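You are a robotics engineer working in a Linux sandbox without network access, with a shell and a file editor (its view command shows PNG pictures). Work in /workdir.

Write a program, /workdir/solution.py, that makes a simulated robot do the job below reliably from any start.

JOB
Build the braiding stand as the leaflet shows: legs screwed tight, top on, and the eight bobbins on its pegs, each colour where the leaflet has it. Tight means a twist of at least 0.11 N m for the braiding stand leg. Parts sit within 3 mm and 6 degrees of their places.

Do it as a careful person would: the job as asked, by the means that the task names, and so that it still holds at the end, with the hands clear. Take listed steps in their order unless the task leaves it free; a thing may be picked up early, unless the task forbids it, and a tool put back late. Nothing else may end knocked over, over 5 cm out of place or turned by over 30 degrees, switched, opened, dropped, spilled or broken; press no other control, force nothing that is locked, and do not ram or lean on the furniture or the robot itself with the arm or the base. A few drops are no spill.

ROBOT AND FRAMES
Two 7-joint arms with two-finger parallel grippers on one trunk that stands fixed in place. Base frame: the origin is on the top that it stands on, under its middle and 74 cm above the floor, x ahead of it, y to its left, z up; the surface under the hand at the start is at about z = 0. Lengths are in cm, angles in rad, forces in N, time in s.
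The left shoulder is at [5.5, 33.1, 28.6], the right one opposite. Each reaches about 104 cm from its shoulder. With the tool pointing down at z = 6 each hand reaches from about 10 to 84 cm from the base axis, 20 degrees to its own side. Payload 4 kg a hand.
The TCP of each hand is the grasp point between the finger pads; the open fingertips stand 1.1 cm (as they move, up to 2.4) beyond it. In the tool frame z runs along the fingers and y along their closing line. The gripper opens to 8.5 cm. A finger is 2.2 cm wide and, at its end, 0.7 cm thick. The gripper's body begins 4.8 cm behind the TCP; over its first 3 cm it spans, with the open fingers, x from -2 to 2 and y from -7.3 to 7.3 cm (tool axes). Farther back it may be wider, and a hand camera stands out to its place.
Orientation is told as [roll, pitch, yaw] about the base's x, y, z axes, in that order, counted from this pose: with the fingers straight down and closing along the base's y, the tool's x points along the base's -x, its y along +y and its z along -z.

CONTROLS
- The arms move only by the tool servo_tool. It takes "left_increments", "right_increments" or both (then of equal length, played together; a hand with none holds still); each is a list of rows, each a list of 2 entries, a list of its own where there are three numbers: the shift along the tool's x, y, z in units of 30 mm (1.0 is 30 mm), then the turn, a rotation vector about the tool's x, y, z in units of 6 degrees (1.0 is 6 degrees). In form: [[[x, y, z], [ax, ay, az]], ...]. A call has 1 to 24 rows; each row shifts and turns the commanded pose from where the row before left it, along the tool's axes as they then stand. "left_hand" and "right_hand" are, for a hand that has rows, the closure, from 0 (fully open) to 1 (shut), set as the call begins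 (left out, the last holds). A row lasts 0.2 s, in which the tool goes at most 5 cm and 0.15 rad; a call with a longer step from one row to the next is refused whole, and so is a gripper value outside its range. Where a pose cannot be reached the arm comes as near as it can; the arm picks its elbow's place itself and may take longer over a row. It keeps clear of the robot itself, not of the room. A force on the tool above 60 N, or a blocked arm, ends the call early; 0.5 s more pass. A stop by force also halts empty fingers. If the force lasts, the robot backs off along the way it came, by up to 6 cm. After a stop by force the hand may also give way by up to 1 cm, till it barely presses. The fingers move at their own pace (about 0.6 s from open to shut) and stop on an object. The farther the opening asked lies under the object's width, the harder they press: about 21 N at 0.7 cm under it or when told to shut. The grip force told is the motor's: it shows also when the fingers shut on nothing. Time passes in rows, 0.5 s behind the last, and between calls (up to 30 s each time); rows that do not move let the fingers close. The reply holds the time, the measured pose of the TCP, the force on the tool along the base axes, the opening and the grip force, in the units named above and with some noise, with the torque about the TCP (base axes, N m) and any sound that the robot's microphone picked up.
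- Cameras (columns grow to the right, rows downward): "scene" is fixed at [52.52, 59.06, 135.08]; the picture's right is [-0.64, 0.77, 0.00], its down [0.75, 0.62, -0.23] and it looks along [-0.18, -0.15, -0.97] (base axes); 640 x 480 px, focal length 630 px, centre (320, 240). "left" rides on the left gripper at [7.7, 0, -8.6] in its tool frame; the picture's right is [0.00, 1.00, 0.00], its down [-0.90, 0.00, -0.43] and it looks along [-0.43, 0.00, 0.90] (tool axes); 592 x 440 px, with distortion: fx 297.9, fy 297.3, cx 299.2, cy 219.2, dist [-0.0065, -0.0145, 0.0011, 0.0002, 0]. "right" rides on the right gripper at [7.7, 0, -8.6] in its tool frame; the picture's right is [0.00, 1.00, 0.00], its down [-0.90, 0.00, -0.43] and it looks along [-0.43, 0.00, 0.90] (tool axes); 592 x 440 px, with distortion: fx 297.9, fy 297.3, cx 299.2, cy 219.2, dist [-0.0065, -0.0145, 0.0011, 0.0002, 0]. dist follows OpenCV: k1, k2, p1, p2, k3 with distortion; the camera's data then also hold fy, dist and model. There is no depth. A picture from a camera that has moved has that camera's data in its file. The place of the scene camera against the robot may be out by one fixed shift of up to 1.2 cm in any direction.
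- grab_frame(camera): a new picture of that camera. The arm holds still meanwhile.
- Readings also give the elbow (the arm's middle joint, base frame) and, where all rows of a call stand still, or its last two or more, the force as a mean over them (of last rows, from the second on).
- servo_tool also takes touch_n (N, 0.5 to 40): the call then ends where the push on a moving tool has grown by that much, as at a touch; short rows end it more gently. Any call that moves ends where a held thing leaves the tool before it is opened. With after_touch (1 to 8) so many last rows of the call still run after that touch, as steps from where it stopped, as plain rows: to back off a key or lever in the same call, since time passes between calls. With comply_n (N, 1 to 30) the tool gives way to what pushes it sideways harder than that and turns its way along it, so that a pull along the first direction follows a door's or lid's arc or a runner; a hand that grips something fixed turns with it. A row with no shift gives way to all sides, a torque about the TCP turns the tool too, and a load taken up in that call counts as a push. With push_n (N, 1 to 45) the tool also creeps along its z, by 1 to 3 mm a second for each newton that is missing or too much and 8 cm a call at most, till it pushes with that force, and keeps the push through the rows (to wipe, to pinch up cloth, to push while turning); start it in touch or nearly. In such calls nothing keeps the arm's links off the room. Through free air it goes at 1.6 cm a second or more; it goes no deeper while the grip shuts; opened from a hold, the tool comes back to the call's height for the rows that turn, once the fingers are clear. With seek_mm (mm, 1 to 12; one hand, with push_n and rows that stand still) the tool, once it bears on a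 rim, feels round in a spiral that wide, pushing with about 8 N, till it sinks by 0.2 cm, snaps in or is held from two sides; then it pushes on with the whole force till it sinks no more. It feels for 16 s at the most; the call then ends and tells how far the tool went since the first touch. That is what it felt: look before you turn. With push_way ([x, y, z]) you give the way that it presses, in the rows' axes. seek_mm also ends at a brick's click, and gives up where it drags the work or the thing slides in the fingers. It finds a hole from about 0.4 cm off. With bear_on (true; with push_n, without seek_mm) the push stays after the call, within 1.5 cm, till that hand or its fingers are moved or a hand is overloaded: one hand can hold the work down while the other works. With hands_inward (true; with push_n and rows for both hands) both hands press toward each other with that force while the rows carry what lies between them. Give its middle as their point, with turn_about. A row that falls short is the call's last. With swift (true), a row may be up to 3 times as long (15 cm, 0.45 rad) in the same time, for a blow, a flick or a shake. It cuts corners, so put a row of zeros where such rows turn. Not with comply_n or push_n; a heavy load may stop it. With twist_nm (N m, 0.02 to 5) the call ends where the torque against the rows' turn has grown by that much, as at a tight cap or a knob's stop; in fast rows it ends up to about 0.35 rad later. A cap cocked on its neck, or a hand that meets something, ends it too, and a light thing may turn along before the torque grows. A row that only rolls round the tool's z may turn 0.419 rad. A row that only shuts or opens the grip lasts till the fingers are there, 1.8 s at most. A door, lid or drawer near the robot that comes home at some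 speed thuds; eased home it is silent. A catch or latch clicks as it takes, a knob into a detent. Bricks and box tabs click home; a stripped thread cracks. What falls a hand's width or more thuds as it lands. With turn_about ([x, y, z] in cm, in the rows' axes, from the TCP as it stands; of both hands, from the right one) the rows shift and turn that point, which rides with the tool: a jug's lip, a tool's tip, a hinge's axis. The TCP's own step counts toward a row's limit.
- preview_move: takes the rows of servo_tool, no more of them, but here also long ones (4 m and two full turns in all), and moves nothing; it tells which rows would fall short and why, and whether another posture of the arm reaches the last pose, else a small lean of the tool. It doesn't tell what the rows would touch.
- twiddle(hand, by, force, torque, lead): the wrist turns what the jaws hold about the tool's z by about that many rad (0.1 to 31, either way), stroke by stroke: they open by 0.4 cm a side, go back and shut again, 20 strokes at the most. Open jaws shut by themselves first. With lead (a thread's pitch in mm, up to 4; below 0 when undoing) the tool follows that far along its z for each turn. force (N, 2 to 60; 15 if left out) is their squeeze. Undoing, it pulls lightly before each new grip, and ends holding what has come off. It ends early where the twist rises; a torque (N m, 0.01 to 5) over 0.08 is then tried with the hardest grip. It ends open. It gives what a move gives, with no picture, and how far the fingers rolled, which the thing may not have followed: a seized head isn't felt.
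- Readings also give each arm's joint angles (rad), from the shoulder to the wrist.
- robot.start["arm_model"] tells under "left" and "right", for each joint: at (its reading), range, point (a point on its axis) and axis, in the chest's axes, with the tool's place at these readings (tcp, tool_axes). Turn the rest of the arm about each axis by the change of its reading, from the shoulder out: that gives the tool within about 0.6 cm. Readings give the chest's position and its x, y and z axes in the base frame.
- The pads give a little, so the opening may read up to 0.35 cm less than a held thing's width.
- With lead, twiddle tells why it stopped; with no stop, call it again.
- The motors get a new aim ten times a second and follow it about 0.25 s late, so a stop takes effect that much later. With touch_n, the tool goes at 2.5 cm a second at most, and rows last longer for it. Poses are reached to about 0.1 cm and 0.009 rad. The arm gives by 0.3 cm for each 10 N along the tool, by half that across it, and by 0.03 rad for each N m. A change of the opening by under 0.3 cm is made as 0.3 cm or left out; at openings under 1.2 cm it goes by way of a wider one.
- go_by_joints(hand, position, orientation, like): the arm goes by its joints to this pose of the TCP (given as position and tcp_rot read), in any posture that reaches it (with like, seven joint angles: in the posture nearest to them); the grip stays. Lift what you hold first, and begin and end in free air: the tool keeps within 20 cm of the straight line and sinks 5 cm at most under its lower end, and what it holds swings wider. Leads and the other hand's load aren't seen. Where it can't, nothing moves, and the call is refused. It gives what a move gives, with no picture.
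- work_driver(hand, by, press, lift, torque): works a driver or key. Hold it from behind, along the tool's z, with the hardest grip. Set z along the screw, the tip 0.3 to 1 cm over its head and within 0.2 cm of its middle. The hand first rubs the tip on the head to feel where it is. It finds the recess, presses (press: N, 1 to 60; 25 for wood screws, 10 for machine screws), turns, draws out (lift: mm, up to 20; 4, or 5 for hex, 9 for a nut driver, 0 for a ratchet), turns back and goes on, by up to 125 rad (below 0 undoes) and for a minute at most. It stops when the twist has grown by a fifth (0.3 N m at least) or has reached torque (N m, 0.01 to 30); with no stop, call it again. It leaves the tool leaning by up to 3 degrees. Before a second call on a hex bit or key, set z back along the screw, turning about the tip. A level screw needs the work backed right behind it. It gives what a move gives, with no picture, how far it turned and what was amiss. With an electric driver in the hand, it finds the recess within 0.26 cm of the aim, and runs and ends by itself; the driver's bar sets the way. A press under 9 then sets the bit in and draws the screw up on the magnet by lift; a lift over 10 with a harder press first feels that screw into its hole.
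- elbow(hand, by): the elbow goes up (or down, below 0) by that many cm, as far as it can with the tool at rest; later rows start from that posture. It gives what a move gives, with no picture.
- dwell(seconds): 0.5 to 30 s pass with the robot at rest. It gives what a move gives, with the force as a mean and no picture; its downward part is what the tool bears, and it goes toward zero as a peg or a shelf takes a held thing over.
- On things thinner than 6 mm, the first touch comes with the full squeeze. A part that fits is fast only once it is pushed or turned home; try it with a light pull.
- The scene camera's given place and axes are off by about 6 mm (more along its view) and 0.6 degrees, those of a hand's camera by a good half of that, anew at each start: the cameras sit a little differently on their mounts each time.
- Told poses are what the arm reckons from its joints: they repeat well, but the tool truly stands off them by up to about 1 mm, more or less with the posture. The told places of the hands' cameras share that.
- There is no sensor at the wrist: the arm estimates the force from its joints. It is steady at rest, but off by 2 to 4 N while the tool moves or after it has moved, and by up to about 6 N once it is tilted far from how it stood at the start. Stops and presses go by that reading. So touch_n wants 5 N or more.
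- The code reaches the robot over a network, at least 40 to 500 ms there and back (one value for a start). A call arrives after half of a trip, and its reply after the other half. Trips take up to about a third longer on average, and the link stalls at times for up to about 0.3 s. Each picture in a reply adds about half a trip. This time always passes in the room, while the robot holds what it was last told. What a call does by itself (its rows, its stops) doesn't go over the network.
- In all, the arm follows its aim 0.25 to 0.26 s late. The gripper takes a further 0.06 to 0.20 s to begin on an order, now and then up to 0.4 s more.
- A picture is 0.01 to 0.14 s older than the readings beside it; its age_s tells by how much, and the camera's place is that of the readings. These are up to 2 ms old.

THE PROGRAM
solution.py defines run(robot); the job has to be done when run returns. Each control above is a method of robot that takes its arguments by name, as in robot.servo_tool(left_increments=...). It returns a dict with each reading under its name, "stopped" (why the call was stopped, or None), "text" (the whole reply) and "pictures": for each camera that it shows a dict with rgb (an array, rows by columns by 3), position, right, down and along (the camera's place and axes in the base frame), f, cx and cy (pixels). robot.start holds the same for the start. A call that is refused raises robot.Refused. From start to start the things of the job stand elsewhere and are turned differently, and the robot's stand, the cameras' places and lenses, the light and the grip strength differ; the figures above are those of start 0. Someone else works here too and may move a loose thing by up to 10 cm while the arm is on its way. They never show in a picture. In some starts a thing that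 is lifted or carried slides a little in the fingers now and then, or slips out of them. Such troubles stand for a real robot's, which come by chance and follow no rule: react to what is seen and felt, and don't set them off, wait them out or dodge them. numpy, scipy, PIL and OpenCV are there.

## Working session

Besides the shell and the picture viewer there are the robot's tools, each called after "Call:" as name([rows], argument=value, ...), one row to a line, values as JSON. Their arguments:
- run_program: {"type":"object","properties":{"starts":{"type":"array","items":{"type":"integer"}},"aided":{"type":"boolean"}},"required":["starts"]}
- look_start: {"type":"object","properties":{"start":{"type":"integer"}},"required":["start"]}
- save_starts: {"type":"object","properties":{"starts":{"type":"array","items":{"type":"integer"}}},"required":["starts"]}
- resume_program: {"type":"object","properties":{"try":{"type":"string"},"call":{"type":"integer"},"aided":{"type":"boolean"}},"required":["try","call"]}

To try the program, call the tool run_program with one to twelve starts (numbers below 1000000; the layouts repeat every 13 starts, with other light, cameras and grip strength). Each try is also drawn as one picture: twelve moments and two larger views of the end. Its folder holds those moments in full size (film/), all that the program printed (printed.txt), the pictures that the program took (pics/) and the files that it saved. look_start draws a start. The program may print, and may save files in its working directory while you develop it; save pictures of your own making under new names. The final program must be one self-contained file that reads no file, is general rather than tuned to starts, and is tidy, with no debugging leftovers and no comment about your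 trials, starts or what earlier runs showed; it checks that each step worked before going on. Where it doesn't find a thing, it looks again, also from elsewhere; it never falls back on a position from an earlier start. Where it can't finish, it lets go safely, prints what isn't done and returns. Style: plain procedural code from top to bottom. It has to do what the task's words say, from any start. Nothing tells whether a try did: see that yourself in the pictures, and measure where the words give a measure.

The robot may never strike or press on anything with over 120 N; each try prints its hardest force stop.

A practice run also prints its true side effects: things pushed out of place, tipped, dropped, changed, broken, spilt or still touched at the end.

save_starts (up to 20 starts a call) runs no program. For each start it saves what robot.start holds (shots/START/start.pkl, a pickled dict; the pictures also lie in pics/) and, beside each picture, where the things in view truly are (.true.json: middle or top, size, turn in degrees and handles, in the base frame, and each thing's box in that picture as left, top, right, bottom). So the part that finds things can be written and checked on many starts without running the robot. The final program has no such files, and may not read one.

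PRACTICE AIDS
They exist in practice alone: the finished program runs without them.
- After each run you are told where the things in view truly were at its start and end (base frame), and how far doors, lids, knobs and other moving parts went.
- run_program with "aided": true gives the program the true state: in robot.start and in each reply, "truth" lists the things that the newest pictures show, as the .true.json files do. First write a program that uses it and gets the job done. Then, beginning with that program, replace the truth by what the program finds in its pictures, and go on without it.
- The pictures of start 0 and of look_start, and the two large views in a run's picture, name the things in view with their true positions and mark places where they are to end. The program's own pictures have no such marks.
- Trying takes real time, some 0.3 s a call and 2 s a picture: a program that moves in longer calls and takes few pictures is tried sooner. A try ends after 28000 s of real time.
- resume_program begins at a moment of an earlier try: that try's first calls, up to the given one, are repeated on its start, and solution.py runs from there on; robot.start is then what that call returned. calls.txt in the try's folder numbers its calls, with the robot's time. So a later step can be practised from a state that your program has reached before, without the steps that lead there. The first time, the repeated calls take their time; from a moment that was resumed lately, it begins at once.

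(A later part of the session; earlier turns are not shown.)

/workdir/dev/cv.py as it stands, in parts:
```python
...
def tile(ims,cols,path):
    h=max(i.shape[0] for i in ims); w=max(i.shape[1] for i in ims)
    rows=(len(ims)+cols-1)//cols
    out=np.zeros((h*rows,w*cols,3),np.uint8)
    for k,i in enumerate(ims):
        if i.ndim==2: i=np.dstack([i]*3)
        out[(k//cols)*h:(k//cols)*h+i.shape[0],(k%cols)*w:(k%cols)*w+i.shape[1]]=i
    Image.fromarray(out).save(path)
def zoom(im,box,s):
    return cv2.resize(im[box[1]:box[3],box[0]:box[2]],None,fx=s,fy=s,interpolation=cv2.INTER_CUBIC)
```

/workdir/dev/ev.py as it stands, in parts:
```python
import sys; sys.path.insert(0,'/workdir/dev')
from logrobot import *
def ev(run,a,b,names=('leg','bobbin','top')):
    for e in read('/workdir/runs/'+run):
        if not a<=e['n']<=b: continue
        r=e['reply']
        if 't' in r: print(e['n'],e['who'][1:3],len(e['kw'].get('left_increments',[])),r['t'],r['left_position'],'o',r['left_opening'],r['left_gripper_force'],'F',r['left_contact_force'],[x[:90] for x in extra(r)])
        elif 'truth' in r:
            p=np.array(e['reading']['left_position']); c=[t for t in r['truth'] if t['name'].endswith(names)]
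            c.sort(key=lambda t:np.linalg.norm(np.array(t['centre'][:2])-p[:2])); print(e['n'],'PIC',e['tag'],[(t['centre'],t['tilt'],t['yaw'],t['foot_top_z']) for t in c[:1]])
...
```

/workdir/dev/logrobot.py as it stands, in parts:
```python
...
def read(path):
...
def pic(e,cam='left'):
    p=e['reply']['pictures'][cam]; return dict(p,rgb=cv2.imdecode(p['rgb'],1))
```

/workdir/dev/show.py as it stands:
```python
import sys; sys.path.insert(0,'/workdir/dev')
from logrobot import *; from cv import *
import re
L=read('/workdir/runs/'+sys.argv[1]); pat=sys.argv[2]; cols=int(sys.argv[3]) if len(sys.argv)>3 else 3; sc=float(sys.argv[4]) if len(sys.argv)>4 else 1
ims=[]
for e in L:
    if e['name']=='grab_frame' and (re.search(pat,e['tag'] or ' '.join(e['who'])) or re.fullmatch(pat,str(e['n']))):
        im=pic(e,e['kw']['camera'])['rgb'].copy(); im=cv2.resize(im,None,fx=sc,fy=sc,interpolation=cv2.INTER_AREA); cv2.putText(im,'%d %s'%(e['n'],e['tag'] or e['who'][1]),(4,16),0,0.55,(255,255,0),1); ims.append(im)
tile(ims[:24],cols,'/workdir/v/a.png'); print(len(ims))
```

View /workdir/v/a.png

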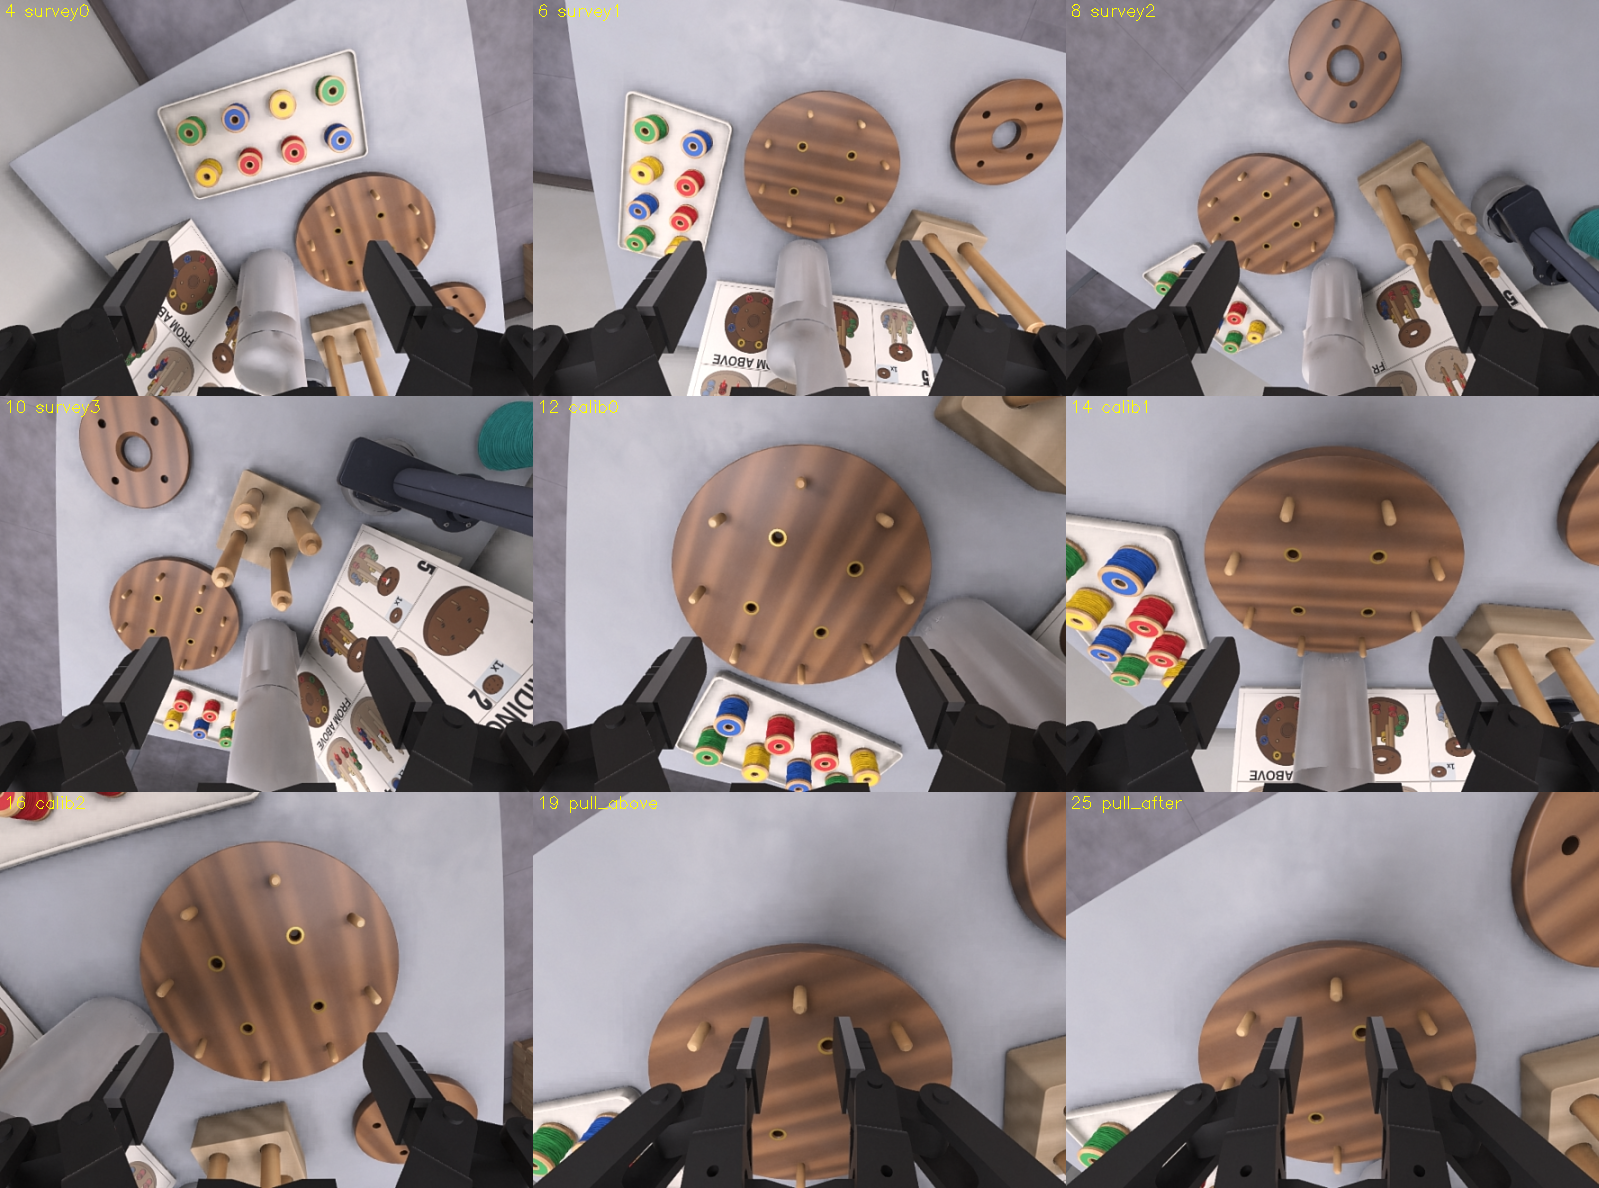

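View /workdir/start0/pics/000_scene.png

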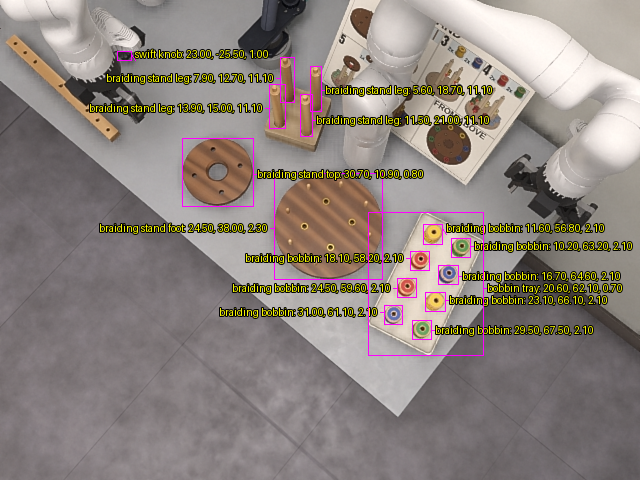

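```bash
cd /workdir; python - <<'E'
import sys; sys.path.insert(0,'dev')
from logrobot import *
for s in range(200,212):
    L=read('runs/013_start%d'%s)
    print(s,len(L),[e['tag'] for e in L if e['name']=='grab_frame'][-2:], sum(e['name']=='grab_frame' for e in L))
L=read('runs/013_start200'); print([(e['n'],e['tag']) for e in L if e['name']=='grab_frame'])
E
python dev/show.py 013_start200 'leg_' 5 0.66
```

```text
200 317 ['top_down', 'top_after'] 78
201 97 ['trouble', 'trouble'] 25
202 312 ['top_down', 'top_after'] 78
203 313 ['top_down', 'top_after'] 78
204 69 ['trouble', 'trouble'] 20
205 270 ['trouble', 'trouble'] 68
206 312 ['top_down', 'top_after'] 78
207 300 ['top_down', 'top_after'] 78
208 296 ['top_down', 'top_after'] 78
209 139 ['trouble', 'trouble'] 35
210 287 ['trouble', 'trouble'] 74
211 268 ['trouble', 'trouble'] 70
[(4, 'survey0'), (6, 'survey1'), (8, 'survey2'), (10, 'survey3'), (12, 'calib0'), (14, 'calib1'), (16, 'calib2'), (19, 'pull_above'), (25, 'pull_after'), (30, 'leg_above'), (37, 'leg_lifted'), (40, 'leg_hover'), (47, 'leg_started'), (52, 'leg_after'), (57, 'leg_above'), (64, 'leg_lifted'), (67, 'leg_hover'), (73, 'leg_started'), (78, 'leg_after'), (83, 'leg_above'), (88, 'leg_lifted'), (91, 'leg_hover'), (98, 'leg_started'), (103, 'leg_after'), (108, 'leg_above'), (115, 'leg_lifted'), (118, 'leg_hover'), (124, 'leg_started'), (129, 'leg_after'), (135, 'bob_above'), (140, 'bob_lifted'), (144, 'bob_pre'), (146, 'bob_hover'), (154, 'bob_after'), (159, 'bob_above'), (164, 'bob_lifted'), (166, 'bob_pre'), (168, 'bob_hover'), (174, 'bob_after'), (177, 'bob_above'), (182, 'bob_lifted'), (184, 'bob_pre'), (186, 'bob_hover'), (193, 'bob_after'), (196, 'bob_above'), (201, 'bob_lifted'), (203, 'bob_pre'), (205, 'bob_hover'), (211, 'bob_after'), (216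, 'bob_above'), (221, 'bob_lifted'), (223, 'bob_pre'), (225, 'bob_hover'), (232, 'bob_after'), (235, 'bob_above'), (240, 'bob_lifted'), (242, 'bob_pre'), (244, 'bob_hover'), (249, 'bob_after'), (252, 'bob_above'), (257, 'bob_lifted'), (260, 'bob_pre'), (262, 'bob_hover'), (268, 'bob_after'), (272, 'bob_above'), (277, 'bob_lifted'), (280, 'bob_pre'), (282, 'bob_hover'), (289, 'bob_after'), (294, 'legs_view'), (296, 'top_view'), (298, 'top_above'), (301, 'top_around'), (304, 'top_lifted'), (306, 'top_hover'), (311, 'top_hover2'), (313, 'top_down'), (316, 'top_after')]
20
```

View /workdir/v/a.png

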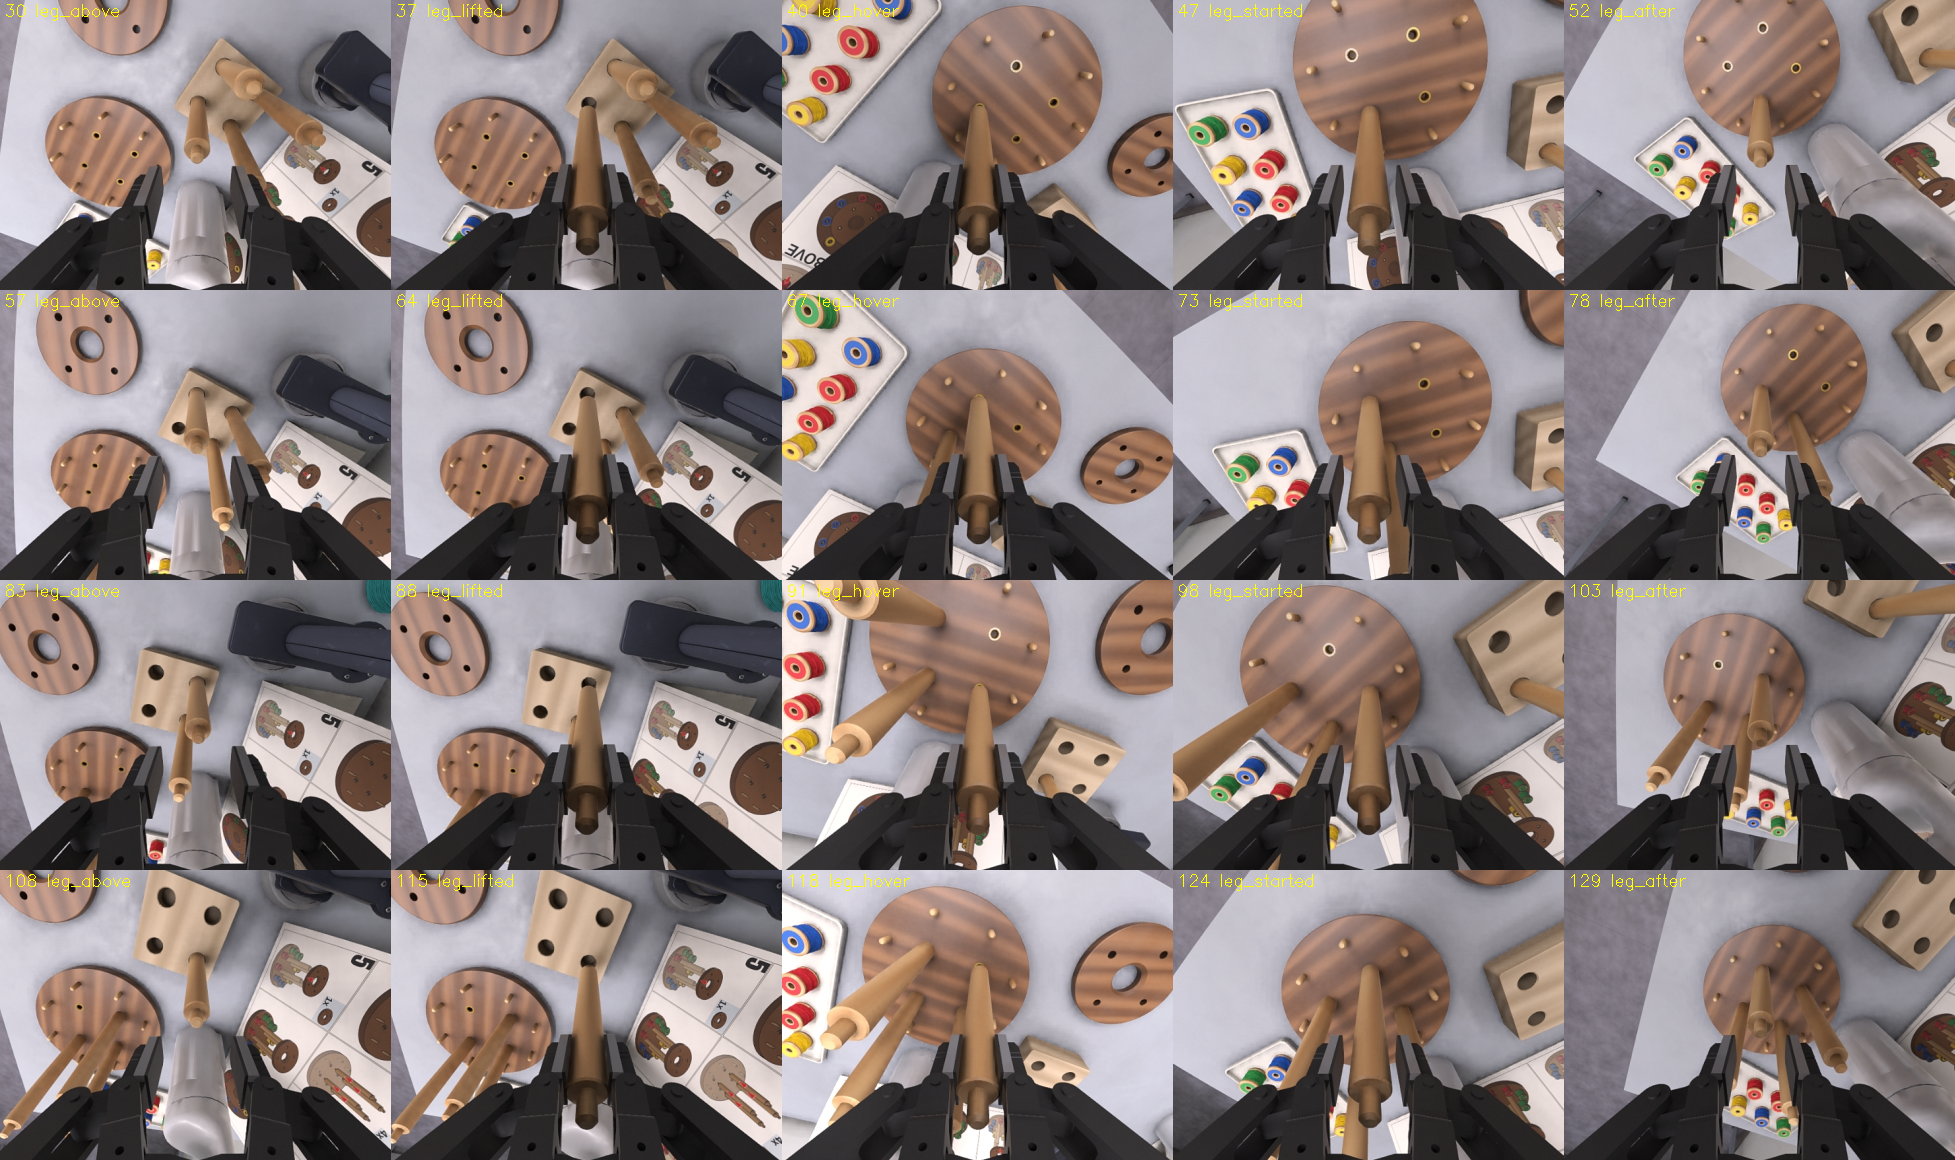

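```bash
cd /workdir; python dev/show.py 013_start200 '^(135|140|144|146|154|216|221|223|225|232|272|277|280|282|289)$' 5 0.66; cp v/a.png v/b.png;  python dev/show.py 013_start200 'top_|legs_view' 3 0.9
```

```text
15
9
```

View /workdir/v/b.png

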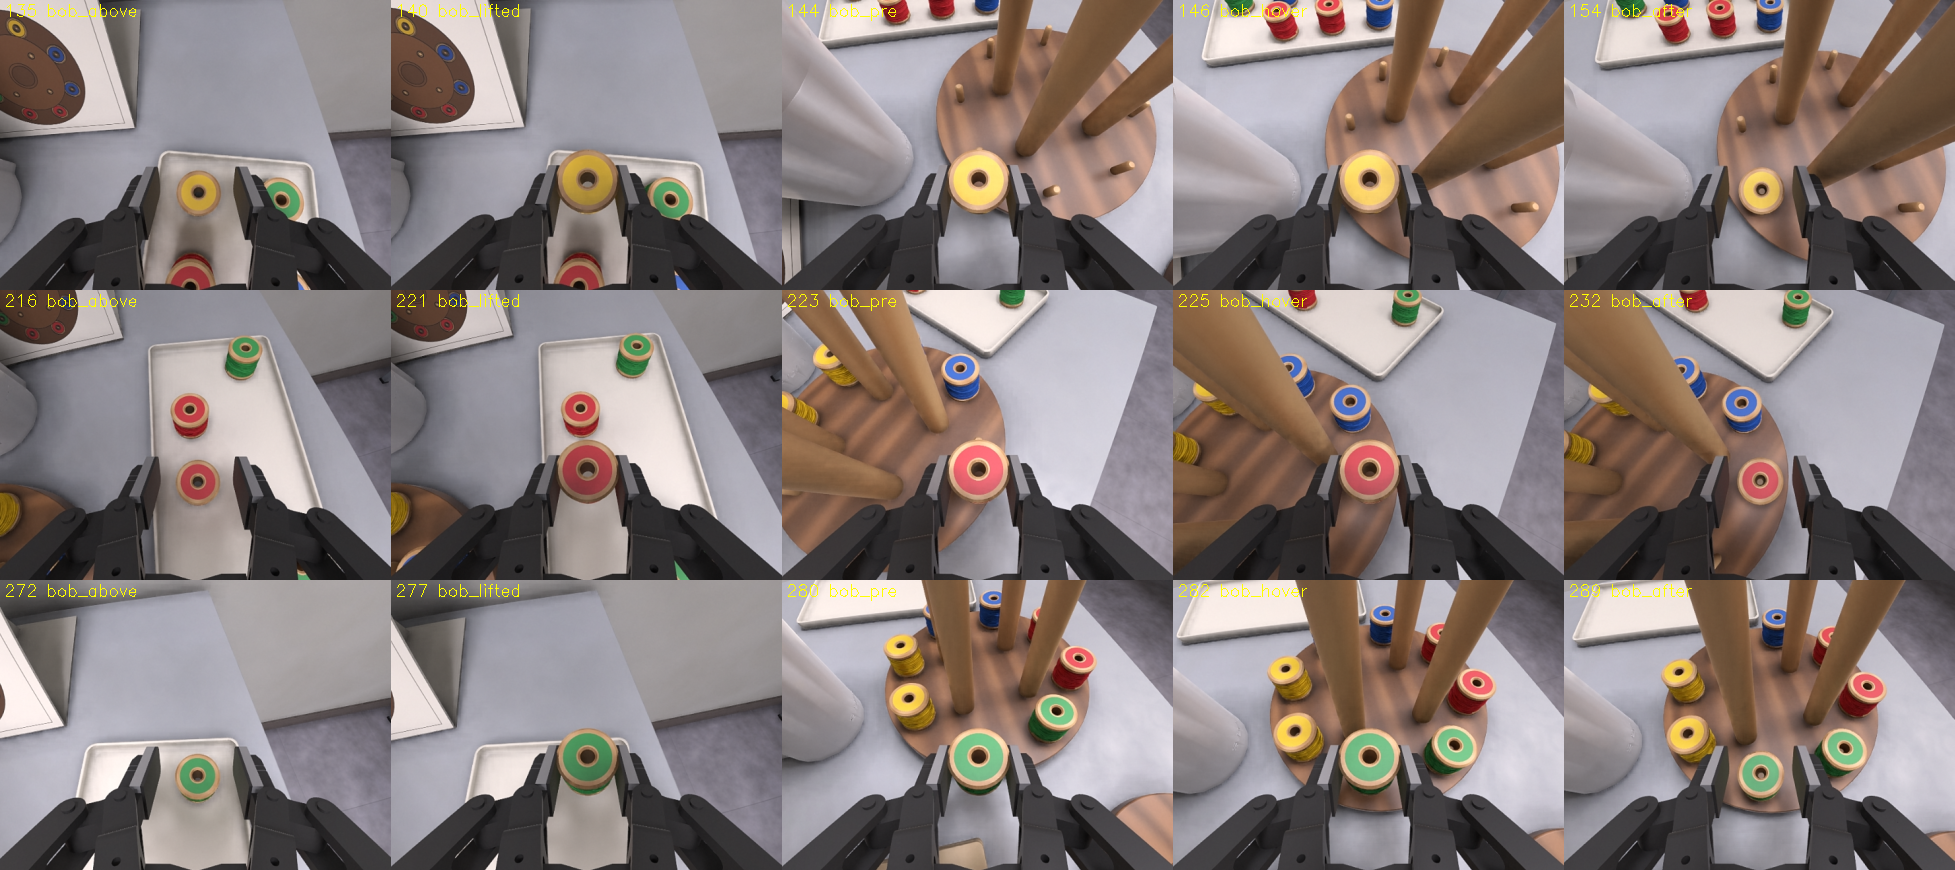

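View /workdir/v/a.png

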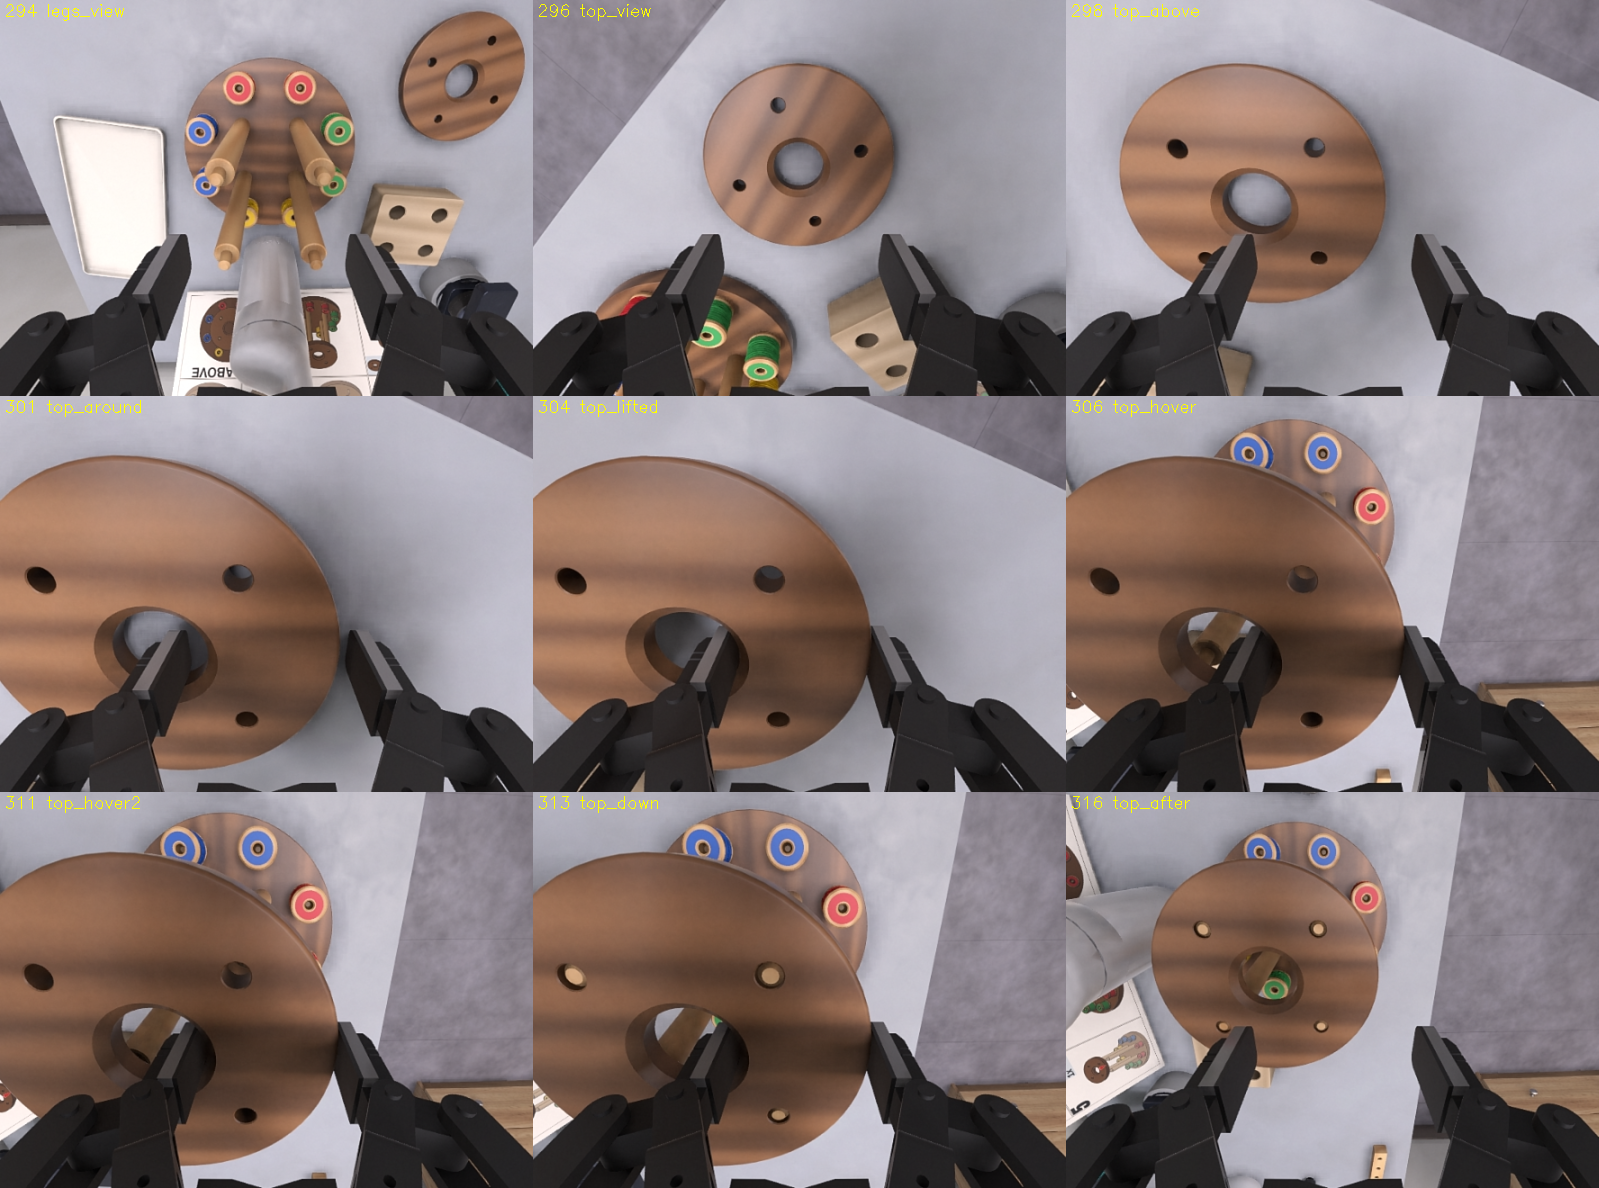

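```bash
cd /workdir; cat > dev/data.py <<'E'
import sys,glob; sys.path.insert(0,'/workdir/dev')
from logrobot import *; from cv import *
import re,os
def frames(run,pat='.'):
    for e in read(run if run.startswith('/') else '/workdir/runs/'+run):
        if e['name']=='grab_frame' and re.search(pat,e['tag'] or e['who'][1]): yield e
R13=['013_start%d'%s for s in range(200,212)]; R12=['012_start%d'%s for s in (100,101,102,103,106,108,109,110)]
def named(tr,n): return [t for t in tr if t['name'].endswith(n)]
def label(im,s): im=im.copy(); cv2.putText(im,s,(4,16),0,0.55,(255,255,0),1); return im
E
python - <<'E'
import sys; sys.path.insert(0,'dev')
from data import *
ims=[]
for r in R12+R13:
    e=next(frames(r,'survey1')); ims.append(label(cv2.resize(pic(e)['rgb'],None,fx=.66,fy=.66,interpolation=cv2.INTER_AREA),r))
tile(ims,5,'v/a.png')
ims=[]
for r in R12:
    e=next(frames(r,'leaflet')); ims.append(label(cv2.resize(pic(e)['rgb'],None,fx=.8,fy=.8,interpolation=cv2.INTER_AREA),r))
tile(ims,4,'v/b.png')
print(e['reply'].keys(), {k:v for k,v in pic(e).items() if k!='rgb'}); print(e['reply']['truth'][:3])
E
```

```text
dict_keys(['stopped', 'text', 'taken', 'truth', 'pictures']) {'position': array([27.35, 53.76, 25.95]), 'right': array([ 0.153 , -0.9882,  0.0016]), 'down': array([-0.3623, -0.0546,  0.9305]), 'along': array([-0.9194, -0.143 , -0.3664]), 'f': 297.9, 'cx': 299.2, 'cy': 219.2, 'fy': 297.3, 'dist': array([-0.0065, -0.0145,  0.0011,  0.0002,  0.    ]), 'model': 'radial', 'age_s': 0.04}
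[{'name': 'braiding stand foot', 'centre': [27.2, 38.4, 2.3], 'size': [23.6, 23.6, 4.6], 'yaw': 93.0, 'tilt': 0, 'foot_top_z': [0.0, 4.6]}, {'name': 'braiding stand top', 'centre': [31.8, 13.6, 0.8], 'size': [15.6, 15.6, 1.6], 'yaw': 109.0, 'tilt': 0, 'foot_top_z': [0.0, 1.6]}, {'name': 'braiding bobbin', 'centre': [16.6, 64.7, 2.1], 'size': [3.6, 3.6, 3.4], 'yaw': 96.0, 'tilt': 0, 'foot_top_z': [0.4, 3.8]}]
```

View /workdir/v/a.png

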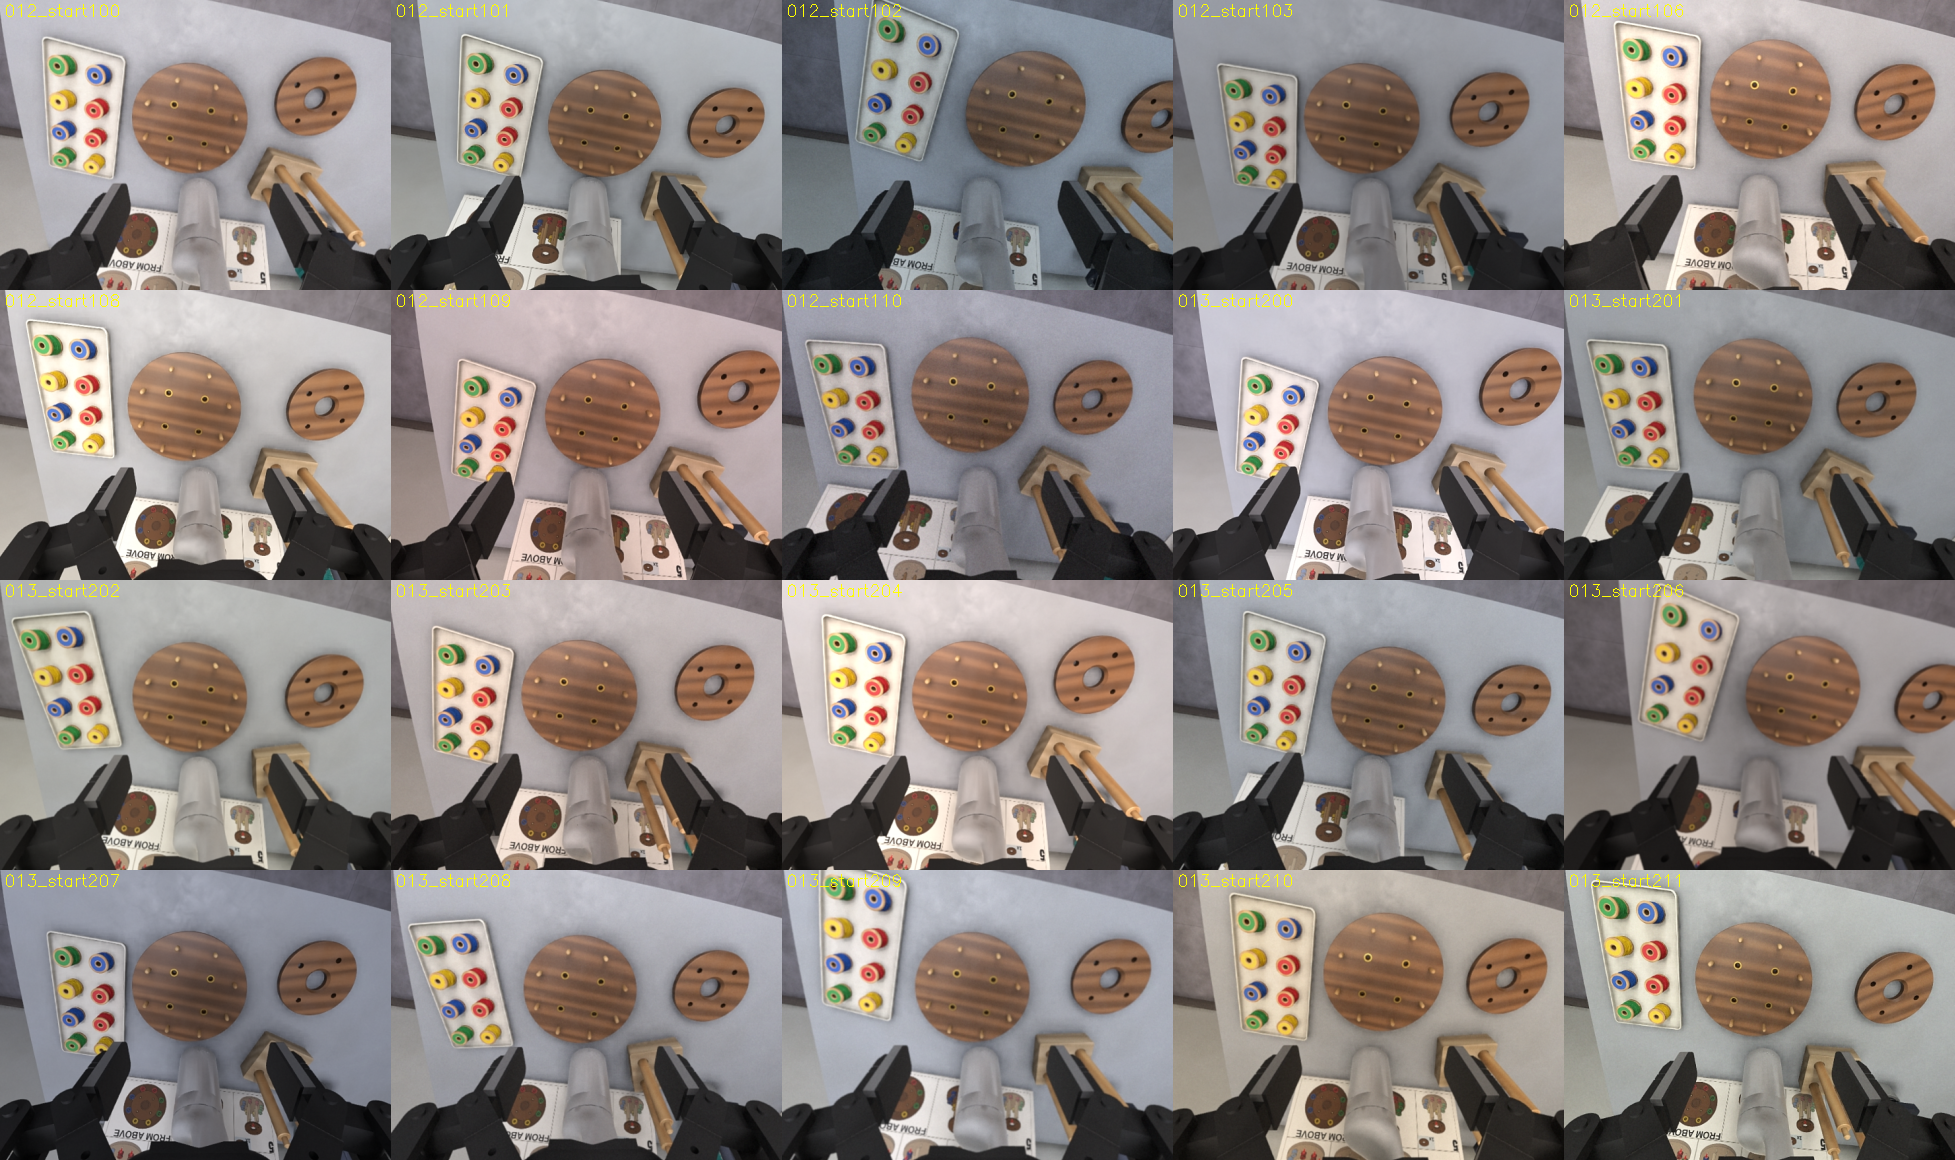

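View /workdir/v/b.png

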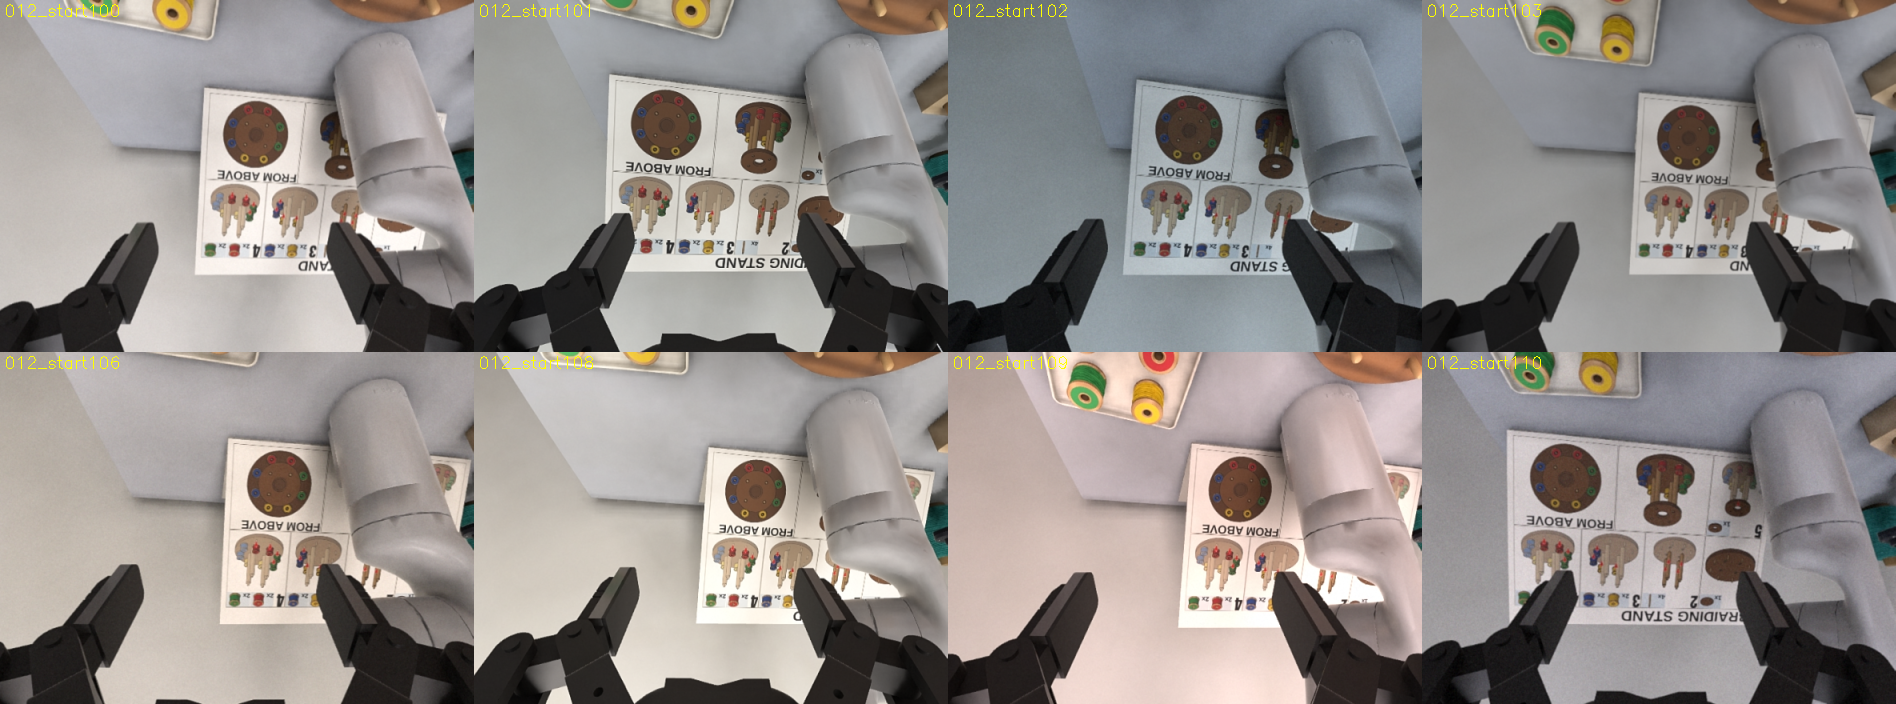

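```bash
cd /workdir; python - <<'E'
import sys; sys.path.insert(0,'dev')
from data import *
F={e['n']:pic(e)['rgb'] for e in frames('013_start200')}
tile([zoom(F[19],(110,150,330,315),3),zoom(F[118],(0,170,220,335),3),zoom(F[118],(190,250,410,415),3),zoom(F[118],(190,100,410,265),3),zoom(F[280],(90,60,310,225),3),zoom(F[277],(190,200,410,365),3),zoom(F[301],(190,100,410,265),3),zoom(F[12],(230,60,450,225),3),zoom(F[30],(250,50,470,215),3)],3,'v/a.png')
E
```

```text
(no output)
```

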